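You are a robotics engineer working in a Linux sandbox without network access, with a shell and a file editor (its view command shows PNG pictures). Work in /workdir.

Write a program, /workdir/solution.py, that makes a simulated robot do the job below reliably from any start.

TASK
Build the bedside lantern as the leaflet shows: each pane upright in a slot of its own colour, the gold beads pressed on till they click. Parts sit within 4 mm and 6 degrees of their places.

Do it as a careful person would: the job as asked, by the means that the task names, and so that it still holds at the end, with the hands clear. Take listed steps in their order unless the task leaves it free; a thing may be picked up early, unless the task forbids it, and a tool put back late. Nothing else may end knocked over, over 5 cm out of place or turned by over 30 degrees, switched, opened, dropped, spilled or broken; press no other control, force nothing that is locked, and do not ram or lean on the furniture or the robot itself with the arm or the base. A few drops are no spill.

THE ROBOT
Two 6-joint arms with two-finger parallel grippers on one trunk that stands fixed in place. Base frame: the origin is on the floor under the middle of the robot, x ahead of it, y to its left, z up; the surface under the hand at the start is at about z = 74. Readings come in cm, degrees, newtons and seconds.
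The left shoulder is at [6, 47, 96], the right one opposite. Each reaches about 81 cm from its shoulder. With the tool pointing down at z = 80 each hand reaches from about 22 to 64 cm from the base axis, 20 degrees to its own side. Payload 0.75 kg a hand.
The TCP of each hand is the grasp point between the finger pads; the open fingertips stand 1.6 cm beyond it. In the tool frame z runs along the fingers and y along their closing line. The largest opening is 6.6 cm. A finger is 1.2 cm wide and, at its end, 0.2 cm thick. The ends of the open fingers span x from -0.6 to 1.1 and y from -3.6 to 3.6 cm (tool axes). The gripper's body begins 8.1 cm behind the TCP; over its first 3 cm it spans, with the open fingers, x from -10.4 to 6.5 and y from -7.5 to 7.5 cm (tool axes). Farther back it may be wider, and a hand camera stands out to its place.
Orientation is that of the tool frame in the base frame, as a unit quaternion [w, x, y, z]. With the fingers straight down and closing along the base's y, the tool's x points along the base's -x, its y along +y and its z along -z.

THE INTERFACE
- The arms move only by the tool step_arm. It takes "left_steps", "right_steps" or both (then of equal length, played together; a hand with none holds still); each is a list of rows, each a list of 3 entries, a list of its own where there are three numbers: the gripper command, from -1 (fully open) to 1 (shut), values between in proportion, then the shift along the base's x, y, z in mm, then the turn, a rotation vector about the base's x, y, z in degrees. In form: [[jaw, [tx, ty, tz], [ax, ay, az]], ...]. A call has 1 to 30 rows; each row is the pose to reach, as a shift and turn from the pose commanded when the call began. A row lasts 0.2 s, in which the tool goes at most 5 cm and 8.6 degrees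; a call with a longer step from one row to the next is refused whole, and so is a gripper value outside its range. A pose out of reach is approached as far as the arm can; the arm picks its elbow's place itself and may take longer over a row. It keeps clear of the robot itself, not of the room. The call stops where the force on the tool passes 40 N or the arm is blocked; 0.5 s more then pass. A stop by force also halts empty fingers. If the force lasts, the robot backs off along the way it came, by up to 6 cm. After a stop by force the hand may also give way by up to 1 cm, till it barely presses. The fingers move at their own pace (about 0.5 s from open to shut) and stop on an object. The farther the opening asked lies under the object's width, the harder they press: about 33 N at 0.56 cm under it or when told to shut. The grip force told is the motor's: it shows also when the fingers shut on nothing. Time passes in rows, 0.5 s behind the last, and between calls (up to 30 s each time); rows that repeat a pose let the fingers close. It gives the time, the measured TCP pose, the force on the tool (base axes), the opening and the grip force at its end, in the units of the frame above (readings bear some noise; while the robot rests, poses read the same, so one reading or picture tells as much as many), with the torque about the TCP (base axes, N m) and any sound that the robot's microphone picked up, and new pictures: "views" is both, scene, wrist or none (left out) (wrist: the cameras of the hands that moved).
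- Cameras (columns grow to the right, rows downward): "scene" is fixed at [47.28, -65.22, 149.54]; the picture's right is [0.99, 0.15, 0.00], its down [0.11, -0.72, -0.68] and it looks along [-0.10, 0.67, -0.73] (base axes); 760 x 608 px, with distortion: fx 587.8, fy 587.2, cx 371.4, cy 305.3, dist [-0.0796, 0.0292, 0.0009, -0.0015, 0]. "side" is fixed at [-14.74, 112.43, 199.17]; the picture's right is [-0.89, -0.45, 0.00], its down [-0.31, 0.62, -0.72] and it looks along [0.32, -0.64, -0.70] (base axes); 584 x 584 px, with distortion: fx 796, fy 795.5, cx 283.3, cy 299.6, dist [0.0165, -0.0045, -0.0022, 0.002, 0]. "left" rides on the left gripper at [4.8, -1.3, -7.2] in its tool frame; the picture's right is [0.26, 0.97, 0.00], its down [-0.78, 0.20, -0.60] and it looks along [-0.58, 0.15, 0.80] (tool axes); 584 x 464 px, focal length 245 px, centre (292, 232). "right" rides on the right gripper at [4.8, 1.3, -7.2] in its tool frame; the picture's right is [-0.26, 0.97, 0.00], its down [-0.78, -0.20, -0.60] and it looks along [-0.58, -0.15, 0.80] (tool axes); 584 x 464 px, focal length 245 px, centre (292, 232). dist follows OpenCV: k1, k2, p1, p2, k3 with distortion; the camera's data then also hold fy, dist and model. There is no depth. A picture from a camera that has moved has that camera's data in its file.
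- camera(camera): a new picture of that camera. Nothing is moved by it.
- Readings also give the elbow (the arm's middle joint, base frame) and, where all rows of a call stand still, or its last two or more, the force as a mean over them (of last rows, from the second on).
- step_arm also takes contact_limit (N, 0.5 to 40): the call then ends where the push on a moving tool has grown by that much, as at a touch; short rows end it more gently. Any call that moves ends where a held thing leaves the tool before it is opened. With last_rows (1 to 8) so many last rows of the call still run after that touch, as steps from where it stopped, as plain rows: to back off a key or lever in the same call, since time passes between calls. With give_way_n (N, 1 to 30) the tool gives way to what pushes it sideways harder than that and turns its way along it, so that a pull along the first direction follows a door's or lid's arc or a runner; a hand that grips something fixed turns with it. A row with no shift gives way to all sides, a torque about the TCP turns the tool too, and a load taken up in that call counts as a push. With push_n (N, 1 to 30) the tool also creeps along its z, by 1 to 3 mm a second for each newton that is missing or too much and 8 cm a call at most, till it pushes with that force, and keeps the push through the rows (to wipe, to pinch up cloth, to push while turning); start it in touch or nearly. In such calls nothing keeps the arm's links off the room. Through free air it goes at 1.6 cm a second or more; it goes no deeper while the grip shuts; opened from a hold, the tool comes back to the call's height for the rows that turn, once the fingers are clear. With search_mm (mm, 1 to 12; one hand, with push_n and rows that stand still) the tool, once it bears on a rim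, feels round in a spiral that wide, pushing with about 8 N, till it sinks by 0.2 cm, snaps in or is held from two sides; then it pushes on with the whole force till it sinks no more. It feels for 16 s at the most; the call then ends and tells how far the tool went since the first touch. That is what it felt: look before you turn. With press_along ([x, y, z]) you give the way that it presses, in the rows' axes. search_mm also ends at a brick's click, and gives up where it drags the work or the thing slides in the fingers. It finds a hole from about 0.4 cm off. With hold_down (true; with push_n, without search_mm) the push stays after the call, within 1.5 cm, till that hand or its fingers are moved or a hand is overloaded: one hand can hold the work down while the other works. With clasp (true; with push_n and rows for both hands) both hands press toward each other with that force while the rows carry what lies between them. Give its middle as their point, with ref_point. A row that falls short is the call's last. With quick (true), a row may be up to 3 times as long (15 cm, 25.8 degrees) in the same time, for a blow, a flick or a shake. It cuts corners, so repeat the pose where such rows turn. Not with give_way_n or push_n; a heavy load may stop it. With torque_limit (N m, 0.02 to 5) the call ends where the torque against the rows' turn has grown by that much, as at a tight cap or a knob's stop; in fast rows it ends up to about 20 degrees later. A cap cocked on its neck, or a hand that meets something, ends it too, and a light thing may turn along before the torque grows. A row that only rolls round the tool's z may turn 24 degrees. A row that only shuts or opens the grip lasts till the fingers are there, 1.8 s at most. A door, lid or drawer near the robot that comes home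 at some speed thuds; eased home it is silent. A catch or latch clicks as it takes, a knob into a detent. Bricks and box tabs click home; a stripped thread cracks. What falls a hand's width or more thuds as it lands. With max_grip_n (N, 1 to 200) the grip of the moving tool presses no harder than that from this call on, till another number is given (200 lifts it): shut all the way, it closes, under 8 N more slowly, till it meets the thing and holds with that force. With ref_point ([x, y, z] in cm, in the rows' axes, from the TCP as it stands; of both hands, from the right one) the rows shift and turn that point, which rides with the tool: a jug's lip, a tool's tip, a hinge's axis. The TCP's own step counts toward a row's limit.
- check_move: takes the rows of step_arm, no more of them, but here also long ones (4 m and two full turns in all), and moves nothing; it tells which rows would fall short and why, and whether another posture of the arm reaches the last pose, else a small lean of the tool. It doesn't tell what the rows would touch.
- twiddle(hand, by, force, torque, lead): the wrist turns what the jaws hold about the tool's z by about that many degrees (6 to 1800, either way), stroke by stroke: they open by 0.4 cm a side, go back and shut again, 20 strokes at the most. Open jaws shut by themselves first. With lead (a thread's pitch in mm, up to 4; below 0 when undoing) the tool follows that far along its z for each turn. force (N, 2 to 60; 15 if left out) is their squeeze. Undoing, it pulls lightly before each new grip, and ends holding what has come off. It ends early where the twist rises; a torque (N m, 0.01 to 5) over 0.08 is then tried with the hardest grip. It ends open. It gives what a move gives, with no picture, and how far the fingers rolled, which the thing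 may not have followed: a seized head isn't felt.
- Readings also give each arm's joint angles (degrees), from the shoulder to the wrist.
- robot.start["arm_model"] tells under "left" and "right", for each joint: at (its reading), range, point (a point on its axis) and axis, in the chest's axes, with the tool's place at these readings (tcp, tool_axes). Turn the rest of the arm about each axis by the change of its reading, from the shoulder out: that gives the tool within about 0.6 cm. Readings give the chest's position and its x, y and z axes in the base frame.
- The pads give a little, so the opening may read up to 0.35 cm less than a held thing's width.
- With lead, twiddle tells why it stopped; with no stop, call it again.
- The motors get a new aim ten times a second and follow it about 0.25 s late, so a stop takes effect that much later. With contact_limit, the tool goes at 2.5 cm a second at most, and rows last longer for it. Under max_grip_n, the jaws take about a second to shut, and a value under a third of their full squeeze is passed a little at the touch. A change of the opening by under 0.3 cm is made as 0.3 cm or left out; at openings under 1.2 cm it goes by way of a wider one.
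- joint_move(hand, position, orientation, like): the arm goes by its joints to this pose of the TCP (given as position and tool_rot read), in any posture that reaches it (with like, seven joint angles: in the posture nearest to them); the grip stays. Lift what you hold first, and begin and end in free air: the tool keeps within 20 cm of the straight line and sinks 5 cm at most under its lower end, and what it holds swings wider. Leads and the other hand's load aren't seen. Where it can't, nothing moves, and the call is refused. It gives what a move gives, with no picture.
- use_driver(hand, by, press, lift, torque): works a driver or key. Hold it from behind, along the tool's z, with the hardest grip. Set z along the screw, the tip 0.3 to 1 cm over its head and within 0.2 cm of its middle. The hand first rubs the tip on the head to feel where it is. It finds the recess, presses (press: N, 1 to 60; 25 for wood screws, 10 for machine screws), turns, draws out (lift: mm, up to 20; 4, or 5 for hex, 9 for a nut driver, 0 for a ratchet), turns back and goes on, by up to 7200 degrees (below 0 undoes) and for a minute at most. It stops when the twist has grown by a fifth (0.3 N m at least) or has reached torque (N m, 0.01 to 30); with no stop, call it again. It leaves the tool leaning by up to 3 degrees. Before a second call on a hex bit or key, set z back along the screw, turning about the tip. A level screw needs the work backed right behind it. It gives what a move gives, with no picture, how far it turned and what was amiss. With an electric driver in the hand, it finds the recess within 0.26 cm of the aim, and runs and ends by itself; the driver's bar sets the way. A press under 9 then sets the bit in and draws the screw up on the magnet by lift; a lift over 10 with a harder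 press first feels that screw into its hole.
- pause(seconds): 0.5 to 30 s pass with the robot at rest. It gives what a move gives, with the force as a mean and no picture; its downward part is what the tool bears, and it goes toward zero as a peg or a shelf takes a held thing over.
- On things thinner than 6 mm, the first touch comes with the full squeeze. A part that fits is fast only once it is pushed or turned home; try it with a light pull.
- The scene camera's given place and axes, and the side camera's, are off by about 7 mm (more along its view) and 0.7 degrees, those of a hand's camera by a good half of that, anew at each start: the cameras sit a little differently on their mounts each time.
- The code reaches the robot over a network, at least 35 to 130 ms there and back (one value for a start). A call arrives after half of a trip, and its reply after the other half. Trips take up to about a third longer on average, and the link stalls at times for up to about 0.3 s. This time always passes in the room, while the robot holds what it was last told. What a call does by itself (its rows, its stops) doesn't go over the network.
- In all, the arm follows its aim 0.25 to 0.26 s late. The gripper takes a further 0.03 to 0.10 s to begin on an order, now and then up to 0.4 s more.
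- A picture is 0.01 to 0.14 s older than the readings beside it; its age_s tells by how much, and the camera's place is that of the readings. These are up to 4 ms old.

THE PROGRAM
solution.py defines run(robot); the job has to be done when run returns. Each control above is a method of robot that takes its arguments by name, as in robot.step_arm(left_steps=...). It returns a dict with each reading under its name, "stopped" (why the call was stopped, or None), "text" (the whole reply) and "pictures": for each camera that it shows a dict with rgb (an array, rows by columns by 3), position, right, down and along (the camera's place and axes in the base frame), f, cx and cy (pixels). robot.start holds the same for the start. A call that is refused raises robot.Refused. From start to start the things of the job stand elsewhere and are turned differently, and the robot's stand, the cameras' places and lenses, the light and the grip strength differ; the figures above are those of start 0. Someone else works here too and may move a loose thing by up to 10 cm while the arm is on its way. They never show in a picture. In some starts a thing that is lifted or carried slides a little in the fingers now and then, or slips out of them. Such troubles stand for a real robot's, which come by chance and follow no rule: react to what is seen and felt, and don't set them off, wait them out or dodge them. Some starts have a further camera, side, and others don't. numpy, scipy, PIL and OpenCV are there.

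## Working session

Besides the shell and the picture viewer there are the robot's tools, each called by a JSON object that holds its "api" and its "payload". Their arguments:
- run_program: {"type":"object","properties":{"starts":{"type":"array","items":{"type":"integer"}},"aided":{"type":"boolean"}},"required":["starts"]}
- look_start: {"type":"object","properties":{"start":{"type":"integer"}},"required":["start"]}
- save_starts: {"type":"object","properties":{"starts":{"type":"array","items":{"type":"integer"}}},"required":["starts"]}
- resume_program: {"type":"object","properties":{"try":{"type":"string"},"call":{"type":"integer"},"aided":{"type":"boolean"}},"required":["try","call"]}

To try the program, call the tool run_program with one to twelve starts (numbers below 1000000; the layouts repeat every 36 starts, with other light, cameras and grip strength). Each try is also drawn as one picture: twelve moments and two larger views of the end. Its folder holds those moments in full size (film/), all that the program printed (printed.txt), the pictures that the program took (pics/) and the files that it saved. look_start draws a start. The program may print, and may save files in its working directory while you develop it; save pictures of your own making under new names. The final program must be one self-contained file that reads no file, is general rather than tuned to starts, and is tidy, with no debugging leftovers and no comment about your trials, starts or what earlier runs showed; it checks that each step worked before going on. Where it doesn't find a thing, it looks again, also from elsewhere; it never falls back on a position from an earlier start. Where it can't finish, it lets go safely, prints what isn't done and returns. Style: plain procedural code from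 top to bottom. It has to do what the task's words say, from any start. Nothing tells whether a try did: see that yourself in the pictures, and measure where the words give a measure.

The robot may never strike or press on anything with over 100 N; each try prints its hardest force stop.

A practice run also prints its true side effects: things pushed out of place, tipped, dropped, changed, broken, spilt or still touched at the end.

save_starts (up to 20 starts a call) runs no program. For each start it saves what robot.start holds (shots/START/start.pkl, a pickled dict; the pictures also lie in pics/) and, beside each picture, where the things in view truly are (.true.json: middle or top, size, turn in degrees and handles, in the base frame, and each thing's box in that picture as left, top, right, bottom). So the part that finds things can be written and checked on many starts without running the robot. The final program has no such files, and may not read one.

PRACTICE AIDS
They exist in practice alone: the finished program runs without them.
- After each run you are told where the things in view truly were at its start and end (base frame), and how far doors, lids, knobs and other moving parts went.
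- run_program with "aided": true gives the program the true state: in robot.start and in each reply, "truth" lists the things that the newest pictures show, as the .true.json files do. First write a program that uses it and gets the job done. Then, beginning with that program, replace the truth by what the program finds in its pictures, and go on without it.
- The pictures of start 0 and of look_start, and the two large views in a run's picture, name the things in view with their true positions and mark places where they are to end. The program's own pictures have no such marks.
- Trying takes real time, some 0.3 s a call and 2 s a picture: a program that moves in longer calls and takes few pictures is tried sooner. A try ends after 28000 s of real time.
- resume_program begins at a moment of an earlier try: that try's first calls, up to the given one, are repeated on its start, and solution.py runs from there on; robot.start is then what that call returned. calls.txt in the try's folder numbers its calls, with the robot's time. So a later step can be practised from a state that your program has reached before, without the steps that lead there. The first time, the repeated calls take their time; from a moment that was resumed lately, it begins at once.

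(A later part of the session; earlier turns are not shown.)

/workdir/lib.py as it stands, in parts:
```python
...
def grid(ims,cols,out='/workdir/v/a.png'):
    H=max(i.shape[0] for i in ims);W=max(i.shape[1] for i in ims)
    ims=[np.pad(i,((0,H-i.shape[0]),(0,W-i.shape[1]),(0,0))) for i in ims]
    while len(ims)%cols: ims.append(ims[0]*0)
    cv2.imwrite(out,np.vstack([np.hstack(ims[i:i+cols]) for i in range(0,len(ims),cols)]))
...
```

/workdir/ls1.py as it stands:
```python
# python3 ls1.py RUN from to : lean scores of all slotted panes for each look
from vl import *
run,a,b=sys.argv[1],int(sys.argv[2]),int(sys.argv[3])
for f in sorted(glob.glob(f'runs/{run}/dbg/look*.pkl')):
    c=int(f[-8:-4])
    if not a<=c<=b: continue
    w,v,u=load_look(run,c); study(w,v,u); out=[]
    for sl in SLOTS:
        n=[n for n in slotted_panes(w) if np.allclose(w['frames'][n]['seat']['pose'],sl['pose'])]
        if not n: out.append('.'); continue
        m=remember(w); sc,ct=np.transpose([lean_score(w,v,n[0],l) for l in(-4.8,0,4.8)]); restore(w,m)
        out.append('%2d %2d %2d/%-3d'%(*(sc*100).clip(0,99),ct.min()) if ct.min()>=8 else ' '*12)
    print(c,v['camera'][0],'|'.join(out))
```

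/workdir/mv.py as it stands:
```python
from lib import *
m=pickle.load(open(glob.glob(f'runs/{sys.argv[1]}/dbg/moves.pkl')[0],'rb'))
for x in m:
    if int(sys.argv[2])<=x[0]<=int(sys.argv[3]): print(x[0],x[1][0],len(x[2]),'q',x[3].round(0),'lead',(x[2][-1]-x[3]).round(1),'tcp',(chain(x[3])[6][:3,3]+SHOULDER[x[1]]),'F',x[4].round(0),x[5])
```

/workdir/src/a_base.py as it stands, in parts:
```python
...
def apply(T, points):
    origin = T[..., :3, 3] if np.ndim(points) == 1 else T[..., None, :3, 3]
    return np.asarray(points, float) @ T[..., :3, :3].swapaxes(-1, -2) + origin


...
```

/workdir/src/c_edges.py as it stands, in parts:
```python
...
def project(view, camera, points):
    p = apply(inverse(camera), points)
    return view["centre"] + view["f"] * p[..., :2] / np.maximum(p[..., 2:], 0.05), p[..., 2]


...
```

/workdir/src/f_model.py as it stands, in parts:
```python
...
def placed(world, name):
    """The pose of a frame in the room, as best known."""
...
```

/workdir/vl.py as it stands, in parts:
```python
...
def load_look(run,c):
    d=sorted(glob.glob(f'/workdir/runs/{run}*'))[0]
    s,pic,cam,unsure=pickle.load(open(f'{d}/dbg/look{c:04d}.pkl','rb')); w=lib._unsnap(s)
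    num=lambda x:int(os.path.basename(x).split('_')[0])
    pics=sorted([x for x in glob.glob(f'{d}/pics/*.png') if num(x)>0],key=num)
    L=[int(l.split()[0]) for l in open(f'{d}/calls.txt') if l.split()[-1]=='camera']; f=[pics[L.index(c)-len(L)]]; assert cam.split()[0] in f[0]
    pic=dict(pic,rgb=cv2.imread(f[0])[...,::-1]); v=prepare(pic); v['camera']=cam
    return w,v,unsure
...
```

```bash
cd /workdir && cat src/i_move.py src/h_plan.py
```

```text
# ---------------------------------------------------------------- moving and looking

STIFFNESS = np.array([300.0, 490, 360, 230, 230, 230])  # N cm for each degree between a joint and its command


def lead_for(joints, way):
    """How far the command must be ahead of soft joints that move this way (1, -1, or 0 at rest): friction and sag."""
    reach, lean = np.sin(np.radians([joints[1], joints[1] + joints[2] + joints[4]]))
    return way * np.array([0.11, 0.66 + 0.39 * reach, 0.4, 0.2, 0.16, 0.17]) - (0, 0.66 + reach, 0.48, 0, 0.3 * lean, 0)


def play(world, hand, commands):
    """Runs commanded joint angles as rows; a stop raises RuntimeError."""
    arm = world[hand]
    commands = np.vstack([through(pair, 1.3) for pair in zip([solve_joints(arm["command"]), *commands], commands)])
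    for first in range(0, len(commands), 30):
        poses = chain(commands[first:first + 30])[6]
        turns = Rotation.from_matrix(poses[:, :3, :3] @ arm["command"][:3, :3].T).as_rotvec(degrees=True)
        shifts = 10 * (poses[:, :3, 3] - arm["command"][:3, 3])
        rows = [[arm["jaw"], s.tolist(), t.tolist()] for s, t in zip(shifts, turns)]
        reply = world["robot"].step_arm(**{hand + "_steps": rows})
        take_readings(world, reply)
        arm["command"] = poses[-1]
        if arm["holds"] and any(sound in reply["text"] for sound in ("snap", "click")):
            world["frames"][arm["holds"]]["clicked"] = True
        DEBUG("play", hand, commands[first:first + 30], reply)
        if "commanded pose is now" in reply["text"]:
            arm["command"] = arm["read"]
        if reply["stopped"] or arm["command"] is arm["read"]:
            raise RuntimeError(reply["stopped"] or "a pose was out of reach")
        if np.abs(solve_joints(arm["command"]) - arm["joints"])[:3].max() > 8:
            raise RuntimeError("the arm does not follow")


def follow(world, hand, steps):
    """Moves through joint angles, leading each joint by its sag and friction."""
    before, commands = world[hand]["joints"], []
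    lead = np.clip(solve_joints(world[hand]["command"]) - before, -3, 3)
    for joints in steps:
        push = np.clip((joints - before) / 0.1, -1, 1)
        lead = lead + np.abs(push) * (lead_for(joints, np.sign(push)) - lead)
        commands.append(joints + lead)
        before = joints
    play(world, hand, commands + commands[-1:])


def set_command(world, hand, joints):
    """A short move to an absolute pose, after which the program and the robot agree on what is commanded."""
    T = chain(joints + lead_for(joints, 0))[6]
    x, y, z, w = Rotation.from_matrix(T[:3, :3]).as_quat().tolist()
    take_readings(world, world["robot"].joint_move(hand=hand, position=(T[:3, 3] + SHOULDER[hand]).tolist(), orientation=[w, x, y, z]))
    world[hand]["command"] = T


def set_fingers(world, hand, gap):
    world[hand]["jaw"] = float(1 - 2 * gap / WIDEST)
    play(world, hand, [solve_joints(world[hand]["command"])] * 2)


def glide(world, hand, T, pace=1.5):
    """Takes the tool in a straight line to a pose."""
    start = placed(world, hand)
    way = untwist(inverse(start) @ T)
    count = int(max(np.linalg.norm(way[:3]) / pace, np.linalg.norm(way[3:]) / 4)) + 2
    steps = joints_for(world, hand, start @ twist(np.arange(1, count + 1)[:, None] / count * way))
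    jump = np.abs(np.diff(steps, axis=0, prepend=[world[hand]["joints"]])).max()
    if not within_limits(steps[-1], JOINT_LEEWAY) or jump > 40 or np.linalg.norm(way[3:]) > 25:
        raise RuntimeError("the straight way is out of reach")
    follow(world, hand, steps)


def levers(world, hand, point):
    """How far a point in the hand's frame moves for a degree of each joint."""
    slopes = motion(world, hand)[:, world["frames"][hand + " joints"]["slot"]]
    return slopes[:3] + np.radians(np.cross(slopes[3:].T, apply(placed(world, hand), point)).T)


def bearing(world, hand, point):
    """How far the command must be ahead of the joints for a point in the hand's frame to bear down with a newton."""
    return -np.degrees(levers(world, hand, point)[2]) / STIFFNESS


def creep(world, hand, by, rows, force=0):
    """Shifts the fingertips in even rows: bearing down with this force all the way or, with none, easing off by degrees."""
    joints, goal = world[hand]["joints"], joints_for(world, hand, shift(by) @ placed(world, hand))
    lead = lead_for(goal, np.clip((goal - joints) / 0.1, -1, 1)) + force * bearing(world, hand, TIP)
    play(world, hand, np.linspace(joints + lead if force else solve_joints(world[hand]["command"]), goal + lead, rows))


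def nudge(world, hand, point, by):
    """Shifts a point in the hand's frame by a small step, using only the three stiff joints."""
    arm, change = world[hand], np.r_[np.linalg.solve(levers(world, hand, point)[:, :3], by), 0, 0, 0]
    lead, wanted = solve_joints(arm["command"]) - arm["joints"], lead_for(arm["joints"], 0.8 * np.sign(change))
    lead = np.where(change > 0.03, np.maximum(lead, wanted), np.where(change < -0.03, np.minimum(lead, wanted), lead))
    play(world, hand, [arm["joints"] + lead + share * change for share in (0.5, 1, 1)])


def settle(world, hand, T, point, slack, tries=3):
    """Nudges until a point in the hand's frame is where the pose T would have it; returns the sideways miss."""
    for remaining in range(tries, -1, -1):
        miss = apply(T, point) - apply(placed(world, hand), point)
        DEBUG("settle", hand, miss)
        if remaining == 0 or np.linalg.norm(miss[:2]) < slack and abs(miss[2]) < 0.22:
            return np.linalg.norm(miss[:2])
        nudge(world, hand, point, miss)


def travel(world, hand, goal):
    """Takes the hand to joint angles in free air, parking the other hand if it is in the way."""
    maps = height_maps(world)
    for arm, margin in ((hand, TRAVEL), (OTHER[hand], TRAVEL), (hand, TRAVEL), (hand, BODY), (OTHER[hand], BODY),
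                        (hand, BODY), (hand, FINGER_BACK)):
        aim = goal if arm == hand else PARKED[arm]
        steps = None if arm != hand and is_parked(world, arm) else route(world, maps, arm, aim, margin)
        if steps is not None:
            follow(world, arm, steps)
            if aim is PARKED[arm] or np.linalg.norm(world[arm]["read"][:3, 3] - chain(aim)[6][:3, 3]) > 0.7:
                set_command(world, arm, aim)
            if arm == hand:
                return
    raise RuntimeError("there is no free path")


def park(world, hand):
    if not is_parked(world, hand):
        travel(world, hand, PARKED[hand])


def take_picture(world, camera):
    """A picture that goes with the latest readings: if the hand has crept on since, both are taken anew."""
    for _ in range(3):
        view = prepare(world["robot"].camera(camera=camera)["pictures"][camera])
        view["camera"] = camera + " camera"
        if camera not in HANDS:
            break
        due = shift(SHOULDER[camera]) @ world[camera]["read"] @ world["frames"][view["camera"]]["pose"]
        if np.linalg.norm((view["stated"] - due)[:3, 3]) < 0.12:
            break
        take_readings(world, world["robot"].pause(seconds=0.5))
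    return view


def look(world, camera, unsure=()):
    """Takes a picture and corrects the model by it; a thing that keeps missing its place counts as lost."""
    view = take_picture(world, camera)
    DEBUG("look", view, unsure)
    fits = study(world, view, unsure)
    settled = [name for name in fits if world["frames"][name]["parent"] in (None, "board") and name != "plinth"]
    if amiss(joint_fit(fits, settled), 100) and find_base(world, view, "board"):
        fits = study(world, view, unsure)
    if poor(fits.get("plinth")) and fits["plinth"][1] >= 60 and find_base(world, view, "plinth"):
        fits = study(world, view, unsure)
    for name, fit in fits.items():
        frame = world["frames"][name]
        is_shaded = frame["kind"] not in ("roof", "bead") and world["frames"]["roof"]["parent"] != "board"
        if frame["parent"] == "plinth" and (is_shaded or poor(fits.get("plinth"))):
            continue
        is_loose = frame["parent"] == "board" and name != "plinth" and not (frame["seat"] and frame["seat"]["depth"])
        if is_loose and camera in HANDS and not good(fit) and fit[1] >= 30:
            sight = (centre(world, name) - placed(world, view["camera"])[:3, 3]) @ placed(world, "board")[:3, :3]
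            fits[name] = fit = find_on_ray(world, view, name, unit(sight)) or fit
        frame["sightings"] += good(fit)
        frame["misses"] = 0 if good(fit) else frame["misses"] + amiss(fit, 60 if "plinth" in (name, frame["parent"]) else 25)
        if name != "plinth" and frame["parent"] in ("board", "plinth") and frame["misses"] > min(frame["sightings"], 2):
            print(f"The {frame['kind']} is not where it was.")
            refute(world, name)
    discover(world, view)
    DEBUG("looked", view, fits)
    return fits


def go_and_see(world, hand, target, wish, points=None, bodies=None, avoid=None):
    """Takes the hand to a viewpoint near the wish from which the points are seen; returns whether there is one."""
    maps, other = height_maps(world), OTHER[hand]
    joints, cost = viewpoints(world, maps, hand, target, wish)
    avoid = loaded_points(world, other, world[other]["joints"]) if avoid is None else avoid
    k = np.flatnonzero(clearance(loaded_points(world, hand, joints, WIDEST), avoid) > 4)[:40]
    if points is not None:
        cost[k] += [5 * hidden_share(world, hand, q, points, bodies) for q in joints[k]]
    for best in k[np.argsort(cost[k])][:6]:
        steps = route(world, maps, hand, joints[best])
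        if steps is not None:
            follow(world, hand, steps)
            if world[hand]["jaw"] > -1 and world[hand]["holds"] is None:
                set_fingers(world, hand, WIDEST)
            return True
    return False


# board x, y (for the left hand; mirrored for the right), then azimuth, elevation, distance and roll of the line of sight
SURVEY = [(-6, 27, -15, 60, 37, 0), (-14, 34, 30, 70, 30, 60), (-2, 22, -60, 35, 30, 0), (-14, 12, -90, 70, 24, -60),
          (2, 26, -30, 70, 30, 150), (-4, 0, -30, 55, 30, 0), (-12, 4, -50, 72, 30, -150), (0, 0, -50, 30, 24, 0)]


def survey_view(world, hand, x, y, azimuth, elevation, distance, roll):
    side = 1 if hand == "left" else -1
    if go_and_see(world, hand, apply(placed(world, "board"), (x, side * y, 2)), (side * azimuth, elevation, distance, side * roll)):
        look(world, hand)


def look_from_afar(world):
    for camera in ("scene", "side"):
        if camera + " camera" in world["frames"]:
            look(world, camera)


def find_board(world):
    """Finds the board from afar or, failing that, with the camera of a hand held high; returns whether it did."""
    high = {hand: raised(world, hand, world[hand]["joints"], 104) for hand in HANDS}
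    for hand in HANDS:
        set_command(world, hand, high[hand])
    for hand in HANDS:
        follow(world, hand, through([world[hand]["joints"], PARKED[hand]]))
    for camera in ("scene", "side", *HANDS):
        if camera in HANDS:
            follow(world, camera, through([world[camera]["joints"], high[camera]]))
        if camera + " camera" in world["frames"] and lay_out(world, take_picture(world, camera)) > 0.25:
            look(world, camera)
            return True
    return False


def survey(world):
    """Finds the loose parts, and learns the arms' and cameras' errors by seeing the kit from many postures."""
    look_from_afar(world)
    for hand in HANDS:
        for wish in SURVEY:
            survey_view(world, hand, *wish)
        park(world, hand)


def look_along(world, name, axis, elevation, distance):
    """Inspects a thing along an axis from either end, with the two hands by turns; returns its fit."""
    frame, middle = world["frames"][name], centre(world, name)
    hand = sorted(HANDS, key=lambda hand: np.linalg.norm(SHOULDER[hand] - middle))[frame["inspections"] % 2]
    frame["inspections"] += 1
    points = apply(placed(world, name), np.outer([0.8, 1.4, 1.9], middle_of(world, name)))
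    wish = (heading(axis) + np.array([0, 180]), elevation, distance, 0)
    DEBUG("inspect", name, hand)
    if go_and_see(world, hand, points[1], wish, points, other_bodies(world, name)):
        return look(world, hand).get(name)
    return None


def inspect_fallen(world):
    """Looks at each fallen part from two sides."""
    for axis in (2, 1):
        for name in fallen(world):
            if world["frames"][name]["inspections"] < 4:
                look_along(world, name, placed(world, name)[:3, axis], 60, 26)


def inspect_beads(world):
    """Looks along each loose bead whose ends have not yet been told apart."""
    for name in things(world, "bead") * 2:
        frame, axis = world["frames"][name], placed(world, name)[:3, 2]
        if frame["known"] and frame["parent"] == "board" and frame["evidence"] < SURE and frame["inspections"] < 3:
            look_along(world, name, axis, 32 if abs(axis[2]) < 0.5 else 72, 19)


def inspect_panes(world):
    """Looks along each pane in a slot that has not been seen clearly since the last touch on the lantern."""
    for name in slotted_panes(world) * 3 if occupant(world, TOP) is None else []:
        frame = world["frames"][name]
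        if frame["known"] and not frame["checked"] and frame["inspections"] < 3:
            fit = look_along(world, name, placed(world, name)[:3, 1], 62 - 10 * frame["inspections"], 24)
            if amiss(fit, 30) and not frame["checked"]:
                print(f"The {frame['kind']} is no longer in its slot.")
                refute(world, name)


def lost(world):
    return missing(world) + (["plinth"] if world["frames"]["plinth"]["misses"] else [])


def search(world):
    """Looks for lost things: from afar with the arms out of the way, then closely where they were, then everywhere."""
    if all(world["frames"][name]["searches"] >= 2 for name in lost(world)):
        return
    for name in lost(world):
        world["frames"][name]["searches"] += 1
    for hand in HANDS:
        park(world, hand)
    look_from_afar(world)
    for name in lost(world):
        last = centre(world, name) * (1, 1, 0) + (TABLE_HEIGHT + 2) * UP
        for hand in sorted(HANDS, key=lambda hand: np.linalg.norm(SHOULDER[hand] - last)):
            for swing, elevation in ((0, 72), (50, 45), (-50, 45)):
                wish = (heading(last - SHOULDER[hand]) + swing, elevation, 30, 0)
                if name in lost(world) and go_and_see(world, hand, last, wish):
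                    look(world, hand)
            park(world, hand)
    for hand in HANDS:
        for wish in SURVEY:
            if lost(world):
                survey_view(world, hand, *wish)
        park(world, hand)


# ---------------------------------------------------------------- keeping clear of things

CELL, MAP_CORNER, MAP_CELLS = 0.25, np.array([0.0, -75.0]), (400, 600)
BARE, FINGERTIP, FINGER_BACK, BODY, TRAVEL = range(5)
MARGINS = ((0, 0), (0.25, 0.1), (0.5, 0.4), (1.25, 1.0), (2.0, 1.5))  # sideways and upward, for each of the above
< truncated lines 307-360 >
...s."""
    points, name = arm_points(world, hand, joints, gap or world[hand]["gap"]), world[hand]["holds"]
    if name is None:
        return points
    held = arm_frames(world, hand, joints)[6] @ relative(world, name, hand)
    return np.concatenate([points, apply(held, PART_SKINS[world["frames"][name]["kind"]])], axis=-2)


def clearance(points, others):
    """For each set of points, how near it comes to the other points, up to 5."""
    return np.minimum(cKDTree(others.reshape(-1, 3)).query(points, distance_upper_bound=5)[0].min(-1), 5)


def strain(joints):
    """A cost for postures in which the arm is stretched or its wrist is straight or twisted far."""
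    waist, shoulder, elbow, roll, wrist, spin = np.moveaxis(joints, -1, 0)
    excess = [(54 - elbow) / 16, (30 - wrist) / 15, (wrist - 100) / 20, np.abs(roll) / 110, (np.abs(spin) - 110) / 50]
    return np.sum(np.maximum(excess, 0) ** 2, axis=0)


# ---------------------------------------------------------------- ways to grip a part, and where they are possible

def grip_set(period, height, width, azimuths, tilts, reach=1.0, cost=0.0):
    """Tool poses in a part's frame; each grip lists the poses that the part's symmetry makes alike.

    A tilt is the angle of the fingers to the part's axis; reach says how near to their tips they hold it.
    """
    return [{"tools": shift(0, 0, height) @ turn("z", azimuth + np.arange(0, 360, period)) @ turn("y", -tilt)
             @ FINGERS_DOWN @ shift(-0.3, 0, -reach), "width": width, "point": np.array([0, 0, height]),
             "opening": min(width + 1.6, WIDEST), "cost": cost + (0.25 if tilt < 0 else 0) + ((abs(tilt) - 35) / 60) ** 2}
            for azimuth in azimuths for tilt in tilts]


TILTS = (-60, -45, -30, -15, 0, 15, 30, 45, 52, 60, 68)
STEEP = (-120, -90, -75, 75, 90, 105, 120, 135)
END_TO_END = {"tools": turn("z", np.arange(0, 360, 15)) @ shift(0, 0, BEAD_LENGTH / 2) @ turn("x", 90) @ shift(-0.3, 0, -1.25),
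              "width": BEAD_LENGTH, "point": np.array([0, 0, BEAD_LENGTH / 2]), "opening": BEAD_LENGTH + 1.6, "cost": 0.3}
PANE_GRIPS = grip_set(180, 10.3, 0.52, [90], TILTS) + grip_set(180, 10.6, 5.63, [0], TILTS, cost=0.3)
POST_GRIPS = grip_set(15, 12.95, 0.67, [0], TILTS + STEEP)
for height in (2.5, 6.5, 10.0):  # anywhere and by the very tips, for a part that has fallen
    for tilt, reach in ((45, 1.98), (60, 1.82), (75, 1.67), (90, 1.54), (120, 1.82)):
        PANE_GRIPS += grip_set(180, height, 5.63, [0], [tilt, -tilt], reach, cost=8.0)
        PANE_GRIPS += grip_set(180, height, 5.47, [-20, 20], [tilt, -tilt], reach - 1.1, cost=12.0)
        POST_GRIPS += grip_set(15, height, 1.65, [0], [tilt, -tilt], reach - 0.35, cost=8.0)
GRIPS = {
    "candle": grip_set(15, 3.8, 3.79, [0], TILTS + STEEP),
    "plinth": [{**grip, "tools": corner @ grip["tools"], "point": apply(corner, grip["point"])}
               for corner in CORNERS for grip in grip_set(15, 3.2, 1.87, [0], [35])],
    "post": POST_GRIPS,
    "roof": grip_set(60, 4.4, 2.17, [0, 15, 30, 45], TILTS[1:]),
    "bead": grip_set(15, 1.2, 1.75, [0], TILTS + STEEP, reach=1.25) + [END_TO_END, {**END_TO_END, "tools": END_TO_END["tools"] @ shift(0.6, 0) @ turn("z", 180)}],
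    **{colour + " pane": PANE_GRIPS for colour in FRAME}}


def touch_set(azimuths, tilts, offsets):
    """Tool poses in an upright pane's frame in which the shut fingertips rest on its top, and their costs: the flatter
    they lie and the more squarely across it, the less they slip off."""
    azimuth, tilt, offset = np.reshape(np.meshgrid(azimuths, tilts, offsets), (3, -1))
    tools = shift(0, offset, PANE_HEIGHT) @ turn("z", azimuth) @ turn("y", -tilt) @ FINGERS_DOWN @ shift(-TIP)
    return tools, ((tilt - 60) / 20) ** 2 + 2 * np.sin(np.radians(azimuth)) ** 2 + 0.2 * offset ** 2


TOUCHES = touch_set(np.arange(0, 360, 7.5), (30, 45, 50, 55, 60, 65), np.linspace(-2.1, 2.1, 7))


def stances(world, maps, hand, kind, T, tools, opening, entry=(0, 0, 0)):
    """Rates tool poses (given in the frame T of a part at rest) that are reached and left straight from above.

    Returns their costs (infinite where impossible) and how far the hand must rise from each to travel with the part.
    """
    cost, rise = np.full(len(tools), np.inf), np.zeros(len(tools))
    joints = joints_for(world, hand, T @ tools)
    k = np.flatnonzero(within_limits(joints))
    points = arm_points(world, hand, joints[k], np.broadcast_to(opening, len(tools))[k])
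    free = intrusion(maps, np.maximum(SKIN_MARGINS - 2, BARE), points).max(-1) < 0
    k, points = k[free], points[free]
    crowded = 8 * np.mean(intrusion(maps, np.minimum(SKIN_MARGINS + 1, TRAVEL), points) > 0, axis=-1)
    for margins, toll in ((SKIN_MARGINS, 1.5), (np.maximum(SKIN_MARGINS - 1, FINGERTIP), 15)):
        crowded += toll * (intrusion(maps, margins, points).max(-1) > 0)
    load = intrusion(maps, TRAVEL, apply(T, PART_SKINS[kind]) + entry).max()
    rise[k] = np.maximum(intrusion(maps, TRAVEL, points + entry).max(-1), max(load, 3.5)) + 0.5
    above = joints_for(world, hand, shift(entry + rise[k, None] * UP) @ T @ tools[k])
    smooth = within_limits(above) & (np.abs(above - joints[k]).max(-1) < 60)
    slanted = ((T @ tools[k])[:, 2, 1] / 0.3) ** 2
    cost[k] = np.where(smooth, strain(joints[k]) + 0.3 * strain(above) + crowded + slanted, np.inf)
    return cost, rise


def grip_costs(world, maps, kind, T, entry=(0, 0, 0)):
    """For each hand and each grip of a kind of part, the cost of the best stance when the part has this pose."""
    grips = GRIPS[kind]
    tools = np.concatenate([grip["tools"] for grip in grips])
    openings = np.repeat([grip["opening"] for grip in grips], len(grips[0]["tools"]))
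    costs = np.array([stances(world, maps, hand, kind, T, tools, openings, entry)[0] for hand in HANDS])
    return costs.reshape(2, len(grips), -1).min(2) + [grip["cost"] / 2 for grip in grips]


# ---------------------------------------------------------------- seats: the places where parts are put

def seat(parent, T, depth=0.0, slack=0.3, entry=(0, 0, 0), toll=3.0):
    """depth: how far a part goes in; slack: how well to aim; entry: the side to come from; toll: the cost of a stay."""
    return {"parent": parent, "pose": T, "depth": depth, "slack": slack, "entry": np.array(entry, float), "toll": toll}


RING = seat("plinth", shift(0, 0, DECK), RING_RIM - DECK, 0.1)
SLOTS = [seat("plinth", T @ shift(0, 0, DECK), SOCKET_RIM - DECK, 0.1) for T in SIDES]
SOCKETS = [seat("plinth", T @ shift(0, 0, DECK), SOCKET_RIM - DECK, 0.12, 1.2 * T[:3, 0]) for T in CORNERS]
TOP = seat("plinth", shift(0, 0, DECK + SHOULDER_HEIGHT), POST_HEIGHT - SHOULDER_HEIGHT, 0.13)
PINS = [seat("plinth", TOP["pose"] @ T @ shift(0, 0, EAVES), TOP["depth"] - EAVES, 0.12) for T in CORNERS]
STANDS = {"post": [seat("board", T, 1.68, 0.12) for T in POST_STANDS],
          "pane": [seat("board", T, 1.2, 0.1) for T in PANE_STANDS]}
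LANTERN = shape([solid(lathe([(9.75, 0), (9.75, DECK + POST_HEIGHT + 1)], 6), RED)])


def seat_entry(world, place):
    return placed(world, place["parent"])[:3, :3] @ place["entry"]


def seat_costs(world, maps, kind, place):
    return grip_costs(world, maps, kind, seat_pose(world, place), seat_entry(world, place))


def load_stances(world, maps, hand, place):
    """Rates the ways to put the held part in a place: costs, rises, and the turns of the part that they stand for."""
    name = world[hand]["holds"]
    turns = turn("z", np.arange(0, 360, kind_of(world, name)["period"]))
    tools = turns @ relative(world, hand, name)
    return *stances(world, maps, hand, world["frames"][name]["kind"], seat_pose(world, place), tools,
                    world[hand]["grip"]["opening"], seat_entry(world, place)), turns


def holes(world, kind):
    """The free seats in which a post or a pane can stand."""
    places = {"post": SOCKETS + STANDS["post"], "pane": SLOTS + STANDS["pane"]}.get(kind.split()[-1], [])
    return [place for place in places if occupant(world, place) is None]


def spare_places(world, maps, kind):
    """Places where a part may be put down on its way, to be taken again by another grip or the other hand."""
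    places, board = holes(world, kind), placed(world, "board")
    spots = shift(*np.reshape(np.meshgrid(np.arange(-17.5, 10, 1.5), np.arange(-36, 37, 1.5)), (2, -1)))
    spots = spots[np.abs(spots[:, 1, 3]) > 12 * (kind == "bead")]
    for rest in KINDS[kind]["rests"]:
        for T, toll in [(rest, 3.0)] if rest[2, 2] > 0.5 else [(turn("z", yaw) @ rest, 6.0) for yaw in range(0, 360, 45)]:
            footprint = apply(T, PART_SKINS[kind]) * (1, 1, 0)
            footprint += 0.6 * unit(footprint) + (MARGINS[TRAVEL][1] + 0.3) * UP
            free = spots[intrusion(maps, TRAVEL, apply(board @ spots, footprint)).max(-1) < 0]
            free = free[free[:, 0, 3] + footprint[:, 0].min() > BOARD_X[0]]
            far = np.array([np.linalg.norm((board @ free)[:, :2, 3] - SHOULDER[hand][:2], axis=1) for hand in HANDS])
            for k in {*np.abs(far - 44).argmin(1), far.max(0).argmin()} if len(free) else ():
                places.append(seat("board", free[k] @ T, toll=toll))
    return places


def next_leg(world, maps, kind, start, finish, spares, direct=True):
    """The first leg of the cheapest way from the start's grips to the finish's, by way of up to two spare places.

    Returns the cost of the whole way, the hand, the grip, and the spare place where the leg ends, if any.
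    """
    ends, rest = [finish], [0 if direct else np.inf]
    if spares:
        between = np.array([seat_costs(world, maps, kind, spare) for spare in spares])
        tolls = np.array([spare["toll"] for spare in spares])
        onward = tolls + (between + finish).min((1, 2))
        ends += list(between)
        rest += list(np.minimum(onward, tolls + ((between[:, None] + between).min((2, 3)) + onward).min(1)))
    costs = start + np.array(ends) + np.array(rest)[:, None, None]
    end, hand, grip = np.unravel_index(costs.argmin(), costs.shape)
    return costs.min(), HANDS[hand], GRIPS[kind][grip], ([None] + spares)[end]


# ---------------------------------------------------------------- paths and viewpoints

PARKED = {hand: np.array([side * -20.0, -38, 126, 0, 72, 0]) for hand, side in zip(HANDS, (1, -1))}


def is_parked(world, hand):
    return np.abs(world[hand]["joints"] - PARKED[hand]).max() < 5


def raised(world, hand, joints, height):
    """Joint angles with the tool at least this high, and drawn in as far as the arm's reach demands."""
    T = arm_frames(world, hand, joints)[6]
    inward = unit((SHOULDER[hand] - T[:3, 3]) * (1, 1, 0)) * np.arange(20.0)[:, None]
    options = joints_for(world, hand, shift(inward + UP * max(height - T[2, 3], 0)) @ T)
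    lifted = options[np.argmax(options[:, 2] > min(joints[2], 34) - 0.5)]
    return lifted if within_limits(lifted) and abs(lifted[3] - joints[3]) < 45 else np.r_[lifted[:3], joints[3:]]


def through(waypoints, pace=1.0):
    """Joint angles in short even steps from the first waypoint through the others."""
    steps = []
    for a, b in zip(waypoints, waypoints[1:]):
        fine = chain(np.linspace(a, b, 9))[6]
        moves = untwist(inverse(fine[:-1]) @ fine[1:]).reshape(8, 2, 3)
        count = max(8 * np.max(np.linalg.norm(moves, axis=2) / (3.0, 6.0)), np.abs(b - a).max() / 7) / pace
        if np.abs(b - a).max() > 0.01:
            steps += list(np.linspace(a, b, int(count) + 2)[1:])
    return np.array(steps or waypoints[-1:])


def ways(world, hand, goal):
    """Lists of waypoints worth trying: ever higher, straight or by the parking place, then with a step aside first."""
    start = world[hand]["joints"]
    for between in ([], [PARKED[hand]]):
        for height in (0, 86, 90, 95, 100, 106, 112, 118):
            yield [start, *(raised(world, hand, joints, height) for joints in (start, *between, goal)), goal]
    for aside in start + world["random"].normal(size=(30, 6)) * (8, 8, 8, 4, 4, 0):
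        if within_limits(aside):
            yield [start, aside, *(raised(world, hand, joints, 103) for joints in (aside, goal)), goal]


def route(world, maps, hand, goal, margin=TRAVEL):
    """Steps in joint angles that take the hand and its load to the goal, over things and past the other arm."""
    other, here = (loaded_points(world, arm, world[arm]["joints"]) for arm in (OTHER[hand], hand))
    excused, room = max(intrusion(maps, margin, here).max(), 0), min(clearance(here, other) - 0.3, 1.5 + 0.7 * margin)
    is_far = np.linalg.norm((chain(goal)[6] - world[hand]["read"])[:2, 3]) > 5
    for way in ways(world, hand, goal):
        first, across = through(way[:2]), through(way[1:-1])
        steps = np.vstack([first, across, through(way[-2:])])
        points, number = loaded_points(world, hand, steps), np.arange(len(steps)) - len(first)
        is_low = is_far and points[(number >= 0) & (number < len(across)), :, 2].min() < TABLE_HEIGHT + 8
        is_clear = np.all(intrusion(maps, margin, points).max(-1) < 0.3 + excused * (number < 0))
        if is_clear and not is_low and clearance(points, other).min() > room:
            return steps
    return None


def viewpoints(world, maps, hand, target, wish):
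    """Joint angles from which the hand's camera sees the target, and how far each is from the wish.

    The wish is (azimuth, elevation, distance, roll) of the line of sight; an azimuth may be given with alternatives.
    """
    views = np.reshape(np.meshgrid(np.arange(-180, 180, 15), (20, 32, 45, 58, 72), (15, 19, 24, 30, 37),
                                   (0, 60, -60, 150, -150)), (4, -1))
    mount = world["frames"][hand + " camera"]["pose"]
    along = mount[:3, :3] @ unit(np.array([0, -0.35, 1]))
    across = unit(np.cross((0, 1, 0), along))
    sight = pose(np.array([across, np.cross(along, across), along]).T, mount[:3, 3])
    tools = (shift(target) @ turn("z", views[0]) @ turn("y", views[1] - 90) @ FINGERS_DOWN @ turn("z", views[3])
             @ shift(0, 0, -views[2]) @ inverse(sight))
    joints = joints_for(world, hand, tools)
    cost = (np.min(wrap(views[0] - np.reshape(wish[0], (-1, 1))) ** 2, axis=0) / 35 ** 2 + ((views[1] - wish[1]) / 25) ** 2
            + ((views[2] - wish[2]) / 9) ** 2 + (wrap(views[3] - wish[3]) / 70) ** 2 + 0.5 * strain(joints))
    k = np.flatnonzero(within_limits(joints) & (tools[:, 0, 3] > 22))
    k = k[np.argsort(cost[k])][:250]
    k = k[intrusion(maps, TRAVEL, loaded_points(world, hand, joints[k], WIDEST)).max(-1) < -0.5]
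    return joints[k], cost[k]


def hidden_share(world, hand, joints, points, bodies):
    """The share of the points that the bodies would hide from the hand's camera."""
    eye = apply(arm_frames(world, hand, joints)[6], world["frames"][hand + " camera"]["pose"][:3, 3])
    return np.mean(cast(bodies, eye, unit(points - eye))[0] < np.linalg.norm(points - eye, axis=1) - 1.5)
```

```bash
cd /workdir && export OMP_NUM_THREADS=1 OPENBLAS_NUM_THREADS=1 && python3 mv.py 054_start107 1141 1203 | cut -c1-200; python3 ls1.py 054_start107 850 1090 | grep '/' | cut -c1-120
```

```text
1142 l 2 q [-42.  35.  66. -48.  44.  62.] lead [-0.1 -0.5 -0.8 -0.1 -0.4 -0.1] tcp [46.67 -3.18 99.64] F [-7.  6. -1.] 4.0
1143 l 23 q [-46.  51.  57.  13.  64. -61.] lead [-0.2 -0.5 -0.1  0.3  0.  -0.2] tcp [49.67  7.93 81.75] F [ 0. -1.  1.] 4.0
1144 l 3 q [-46.  51.  58.  13.  63. -61.] lead [-0.2 -0.3 -0.3  0.2  0.1 -0.1] tcp [49.57  7.92 80.86] F [ 1. -2.  2.] 4.0
1146 l 4 q [-46.  54.  58.  14.  60. -62.] lead [-0.2 -0.3 -1.1  0.2  0.1 -0.4] tcp [49.64  7.88 78.45] F [-5.  5.  2.] 4.0
1148 l 4 q [-46.  55.  58.  14.  59. -64.] lead [-0.2 -0.3 -1.   0.2  0.  -0.2] tcp [49.66  7.91 76.87] F [-5.  5.  2.] 4.0
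1150 l 2 q [-46.  55.  58.  14.  59. -64.] lead [-0.2 -0.3 -1.   0.3  0.2 -0.2] tcp [49.7   7.87 76.88] F [-4.  4.  1.] 2.26
1151 l 6 q [-46.  51.  57.  13.  64. -62.] lead [-0.1 -2.2 -1.2 -0.1  0.5  0.4] tcp [49.6   7.78 81.9 ] F [ 1. -1. -5.] 2.26
1153 l 9 q [-46.  52.  56.  -1.  73. -46.] lead [-0.1 -0.2 -0.6 -0.2  0.2  0.1] tcp [44.27  6.62 81.09] F [-2.  0.  2.] 2.26
1156 l 4 q [-46.  54.  56.  -0.  70. -47.] lead [-0.2 -0.4 -0.2  0.2 -0.1 -0.1] tcp [44.39  6.64 78.37] F [ 0. -0.  1.] 2.26
1157 l 3 q [-47.  55.  57.  -0.  69. -47.] lead [-0.1 -0.3 -0.6  0.1  0.3  0.2] tcp [44.31  6.56 77.58] F [-2.  1.  1.] 2.26
1159 l 4 q [-47.  55.  56.  -0.  69. -47.] lead [-0.2 -0.7 -0.1  0.3 -0.6 -0.3] tcp [44.45  6.45 77.36] F [-7.  7.  0.] 2.26
1160 l 4 q [-47.  55.  56.   0.  69. -47.] lead [-0.2 -1.7  0.3  0.3 -0.5 -0.3] tcp [44.42  6.5  77.24] F [ 1. -1. -0.] 2.26
1161 l 3 q [-46.  55.  57.  -0.  69. -47.] lead [-0.2 -1.5 -0.   0.5 -0.3 -0.4] tcp [44.32  6.57 77.11] F [ 4. -4. -0.] 2.26
1162 l 2 q [-47.  55.  57.   1.  68. -48.] lead [ 0.  -1.6 -0.1 -0.2 -0.   0.1] tcp [44.33  6.48 77.03] F [ 6. -6. -1.] 3.96
1163 l 5 q [-47.  51.  56.   0.  73. -48.] lead [-0.  -2.1 -1.2  0.2  0.3  0. ] tcp [44.27  6.46 81.17] F [ 0. -0. -4.] 3.96
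1166 l 22 q [-20. -38. 126.  -0.  72.   0.] lead [-0.  -0.5 -0.1  0.2  0.1 -0. ] tcp [ 27.67  39.04 105.59] F [ 3. -1.  3.] 3.96
1168 r 2 q [  53.   41.  108. -126.   90.  155.] lead [ 0.1 -1.9  0.  -0.   0.1 -0.3] tcp [ 48.77 -17.1   95.09] F [ 2.  4. -5.] 3.32
1169 r 30 q [ 46.  40.  41.  17.  75. 136.] lead [-0.3 -0.2 -1.1  0.5 -0.3 -0. ] tcp [ 44.39   1.55 102.48] F [-7. -7. -3.] 3.32
1170 r 12 q [ 46.  53.  62.  43.  42. 109.] lead [ 0.1 -0.5 -0.2  0.2 -0.2  0.2] tcp [43.77  5.32 81.33] F [1. 0. 2.] 3.32
1171 r 3 q [ 46.  54.  61.  43.  42. 109.] lead [ 0.1 -0.7 -0.2  0.8 -0.8 -0.5] tcp [43.82  5.41 80.38] F [-6. -5.  3.] 3.32
1173 r 4 q [ 46.  57.  62.  46.  40. 106.] lead [ 0.1 -0.3 -0.3  0.4 -0.2 -0.5] tcp [43.79  5.43 77.86] F [-0. -1.  2.] 3.32
1175 r 4 q [ 46.  59.  61.  48.  39. 103.] lead [-0.1 -0.6 -0.7  0.2 -0.  -0.3] tcp [43.87  5.57 76.29] F [-6. -6.  3.] 3.32
1177 r 3 q [ 46.  59.  61.  48.  39. 103.] lead [-0.1 -2.3 -0.2 -0.  -0.   0.2] tcp [43.8   5.46 76.17] F [ 7.  7. -4.] 3.32
1178 r 2 q [ 46.  59.  61.  48.  39. 103.] lead [-0.1 -2.3 -0.2 -0.1  0.   0.4] tcp [43.79  5.5  76.2 ] F [ 6.  6. -0.] 1.54
1179 r 6 q [ 46.  54.  62.  44.  42. 108.] lead [-0.1 -2.5  0.1  0.   0.   0.1] tcp [43.87  5.46 81.18] F [ 7.  8. -3.] 1.54
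1181 r 30 q [ 47.  46.  54. -51.  54.  73.] lead [ 0.2 -0.6  0.3 -0.4 -0.4  0.3] tcp [59.67 -8.39 94.97] F [0. 0. 2.] 1.54
1182 r 1 q [ 47.  46.  54. -51.  54.  73.] lead [ 0.1 -0.6  0.1 -0.3 -0.3  0.3] tcp [59.66 -8.38 94.98] F [2. 2. 2.] 1.54
1183 l 27 q [-27.  41.  59. -58.  51. 143.] lead [-0.1 -0.4 -0.9 -0.5 -0.5  0.4] tcp [57.99  6.38 98.89] F [-7.  4. -0.] 3.96
1184 l 2 q [-27.  41.  59. -58.  51. 143.] lead [-0.1 -0.5 -0.8 -0.6 -0.5  0.3] tcp [57.99  6.36 98.92] F [ 1. -0. -0.] 6.56
1187 r 3 q [ 47.  46.  56. -52.  53.  75.] lead [ 0.2 -0.4 -0.3 -0.3 -0.1  0.2] tcp [59.5  -8.4  94.16] F [1. 1. 3.] 1.54
1188 r 3 q [ 47.  47.  56. -52.  53.  75.] lead [ 0.2 -0.7  0.2 -0.6 -0.3  0.7] tcp [59.5  -8.36 93.19] F [-1. -1.  2.] 1.54
1191 r 4 q [ 47.  47.  56. -52.  53.  76.] lead [-0.2 -0.6 -0.2  0.2 -0.3 -0.2] tcp [59.35 -8.33 92.48] F [-0. -1.  2.] 1.54
1192 r 4 q [ 47.  48.  56. -52.  52.  76.] lead [-0.1 -0.7  0.3 -1.  -0.5  0.6] tcp [59.48 -8.33 91.93] F [-1. -1.  2.] 1.54
1193 r 3 q [ 47.  48.  57. -53.  51.  77.] lead [ 0.  -0.7 -0.2 -0.5  0.   0.3] tcp [59.46 -8.33 91.54] F [-2. -2.  1.] 1.54
1194 r 4 q [ 47.  48.  57. -54.  51.  78.] lead [ 0.1 -0.4 -0.  -0.2 -0.1  0. ] tcp [59.53 -8.34 91.29] F [-1. -1.  4.] 1.54
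1195 r 4 q [ 47.  48.  58. -54.  51.  79.] lead [ 0.   0.   0.   0.6  0.1 -0.4] tcp [59.53 -8.36 91.25] F [2. 2. 7.] 1.54
1196 r 4 q [ 47.  48.  58. -54.  51.  79.] lead [-0.   0.4  0.2  1.   0.1 -0.3] tcp [59.52 -8.37 91.21] F [ 3.  4. 10.] 1.54
1197 r 4 q [ 47.  48.  58. -54.  51.  79.] lead [ 0.   0.8  0.4  1.2  0.3 -0.5] tcp [59.53 -8.38 91.14] F [-1. -1. 14.] 1.54
1198 r 11 q [ 47.  48.  58. -54.  51.  78.] lead [ 0.1 -0.6 -0.4  0.   0.1  0.3] tcp [59.53 -8.35 91.13] F [-1. -1.  5.] 1.54
1199 r 2 q [ 47.  48.  58. -54.  51.  78.] lead [ 0.1 -0.7 -0.2 -0.2 -0.   0.4] tcp [59.51 -8.34 91.1 ] F [-3. -2. -0.] 3.34
1200 r 5 q [ 47.  46.  54. -50.  54.  73.] lead [ 0.  -2.4 -1.   0.1  0.2 -0.6] tcp [59.47 -8.3  94.91] F [ 2.  1. -4.] 3.34
855 r 11 78  5/35 | 0 74  2/34 | 7 82  2/84 |19 88 10/61 | 9 62  3/106| 5 78  8/39 
856 l             |            |            | 1 82 11/29 | 5 55 12/43 |            
857 s 14 56  5/29 | 3 45 13/21 |12 62  1/29 | 7 52 15/32 | 8 57  3/19 | 3 75  4/27 
874 l             | 3 38  7/10 | 5 49 11/88 | 1 57  1/94 | 9 84 17/23 |            
881 l             |            | 4 45 12/58 | 1 61  1/94 |13 81 14/9  |            
893 l             |            | 1 43 12/33 | 0 87  1/14 |            |            
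996 r             |            |            | 0 14 18/12 |            |            
1004 r             |            | 0 81 14/19 | 6 42 22/27 |            |            
1081 r             |            |            |            | 9 87 26/23 |            
```

```bash
cd /workdir && export OMP_NUM_THREADS=1 OPENBLAS_NUM_THREADS=1 && cat > sc1.py <<'EOF'
# python3 sc1.py RUN CALL.. : zoomed scene crops round the plinth
from vl import *
ims=[];p=None
for c in sys.argv[2:]:
    w,v,u=load_look(sys.argv[1],int(c))
    if p is None: p=project(v,placed(w,v['camera']),apply(placed(w,'plinth'),np.array([0,0,8.])))[0].astype(int)
    im=np.clip(255*(v['rgb']/255)**.7,0,255).astype(np.uint8)[p[1]-75:p[1]+75,p[0]-75:p[0]+75,::-1]
    im=cv2.resize(im,None,fx=3.3,fy=3.3,interpolation=cv2.INTER_CUBIC); cv2.putText(im,c,(4,16),0,.6,(255,255,255),2); ims.append(im)
grid(ims,3)
EOF
python3 sc1.py 054_start107 1059 1096 1141 1165 1203 1297 && echo ok
```

```text
ok
```

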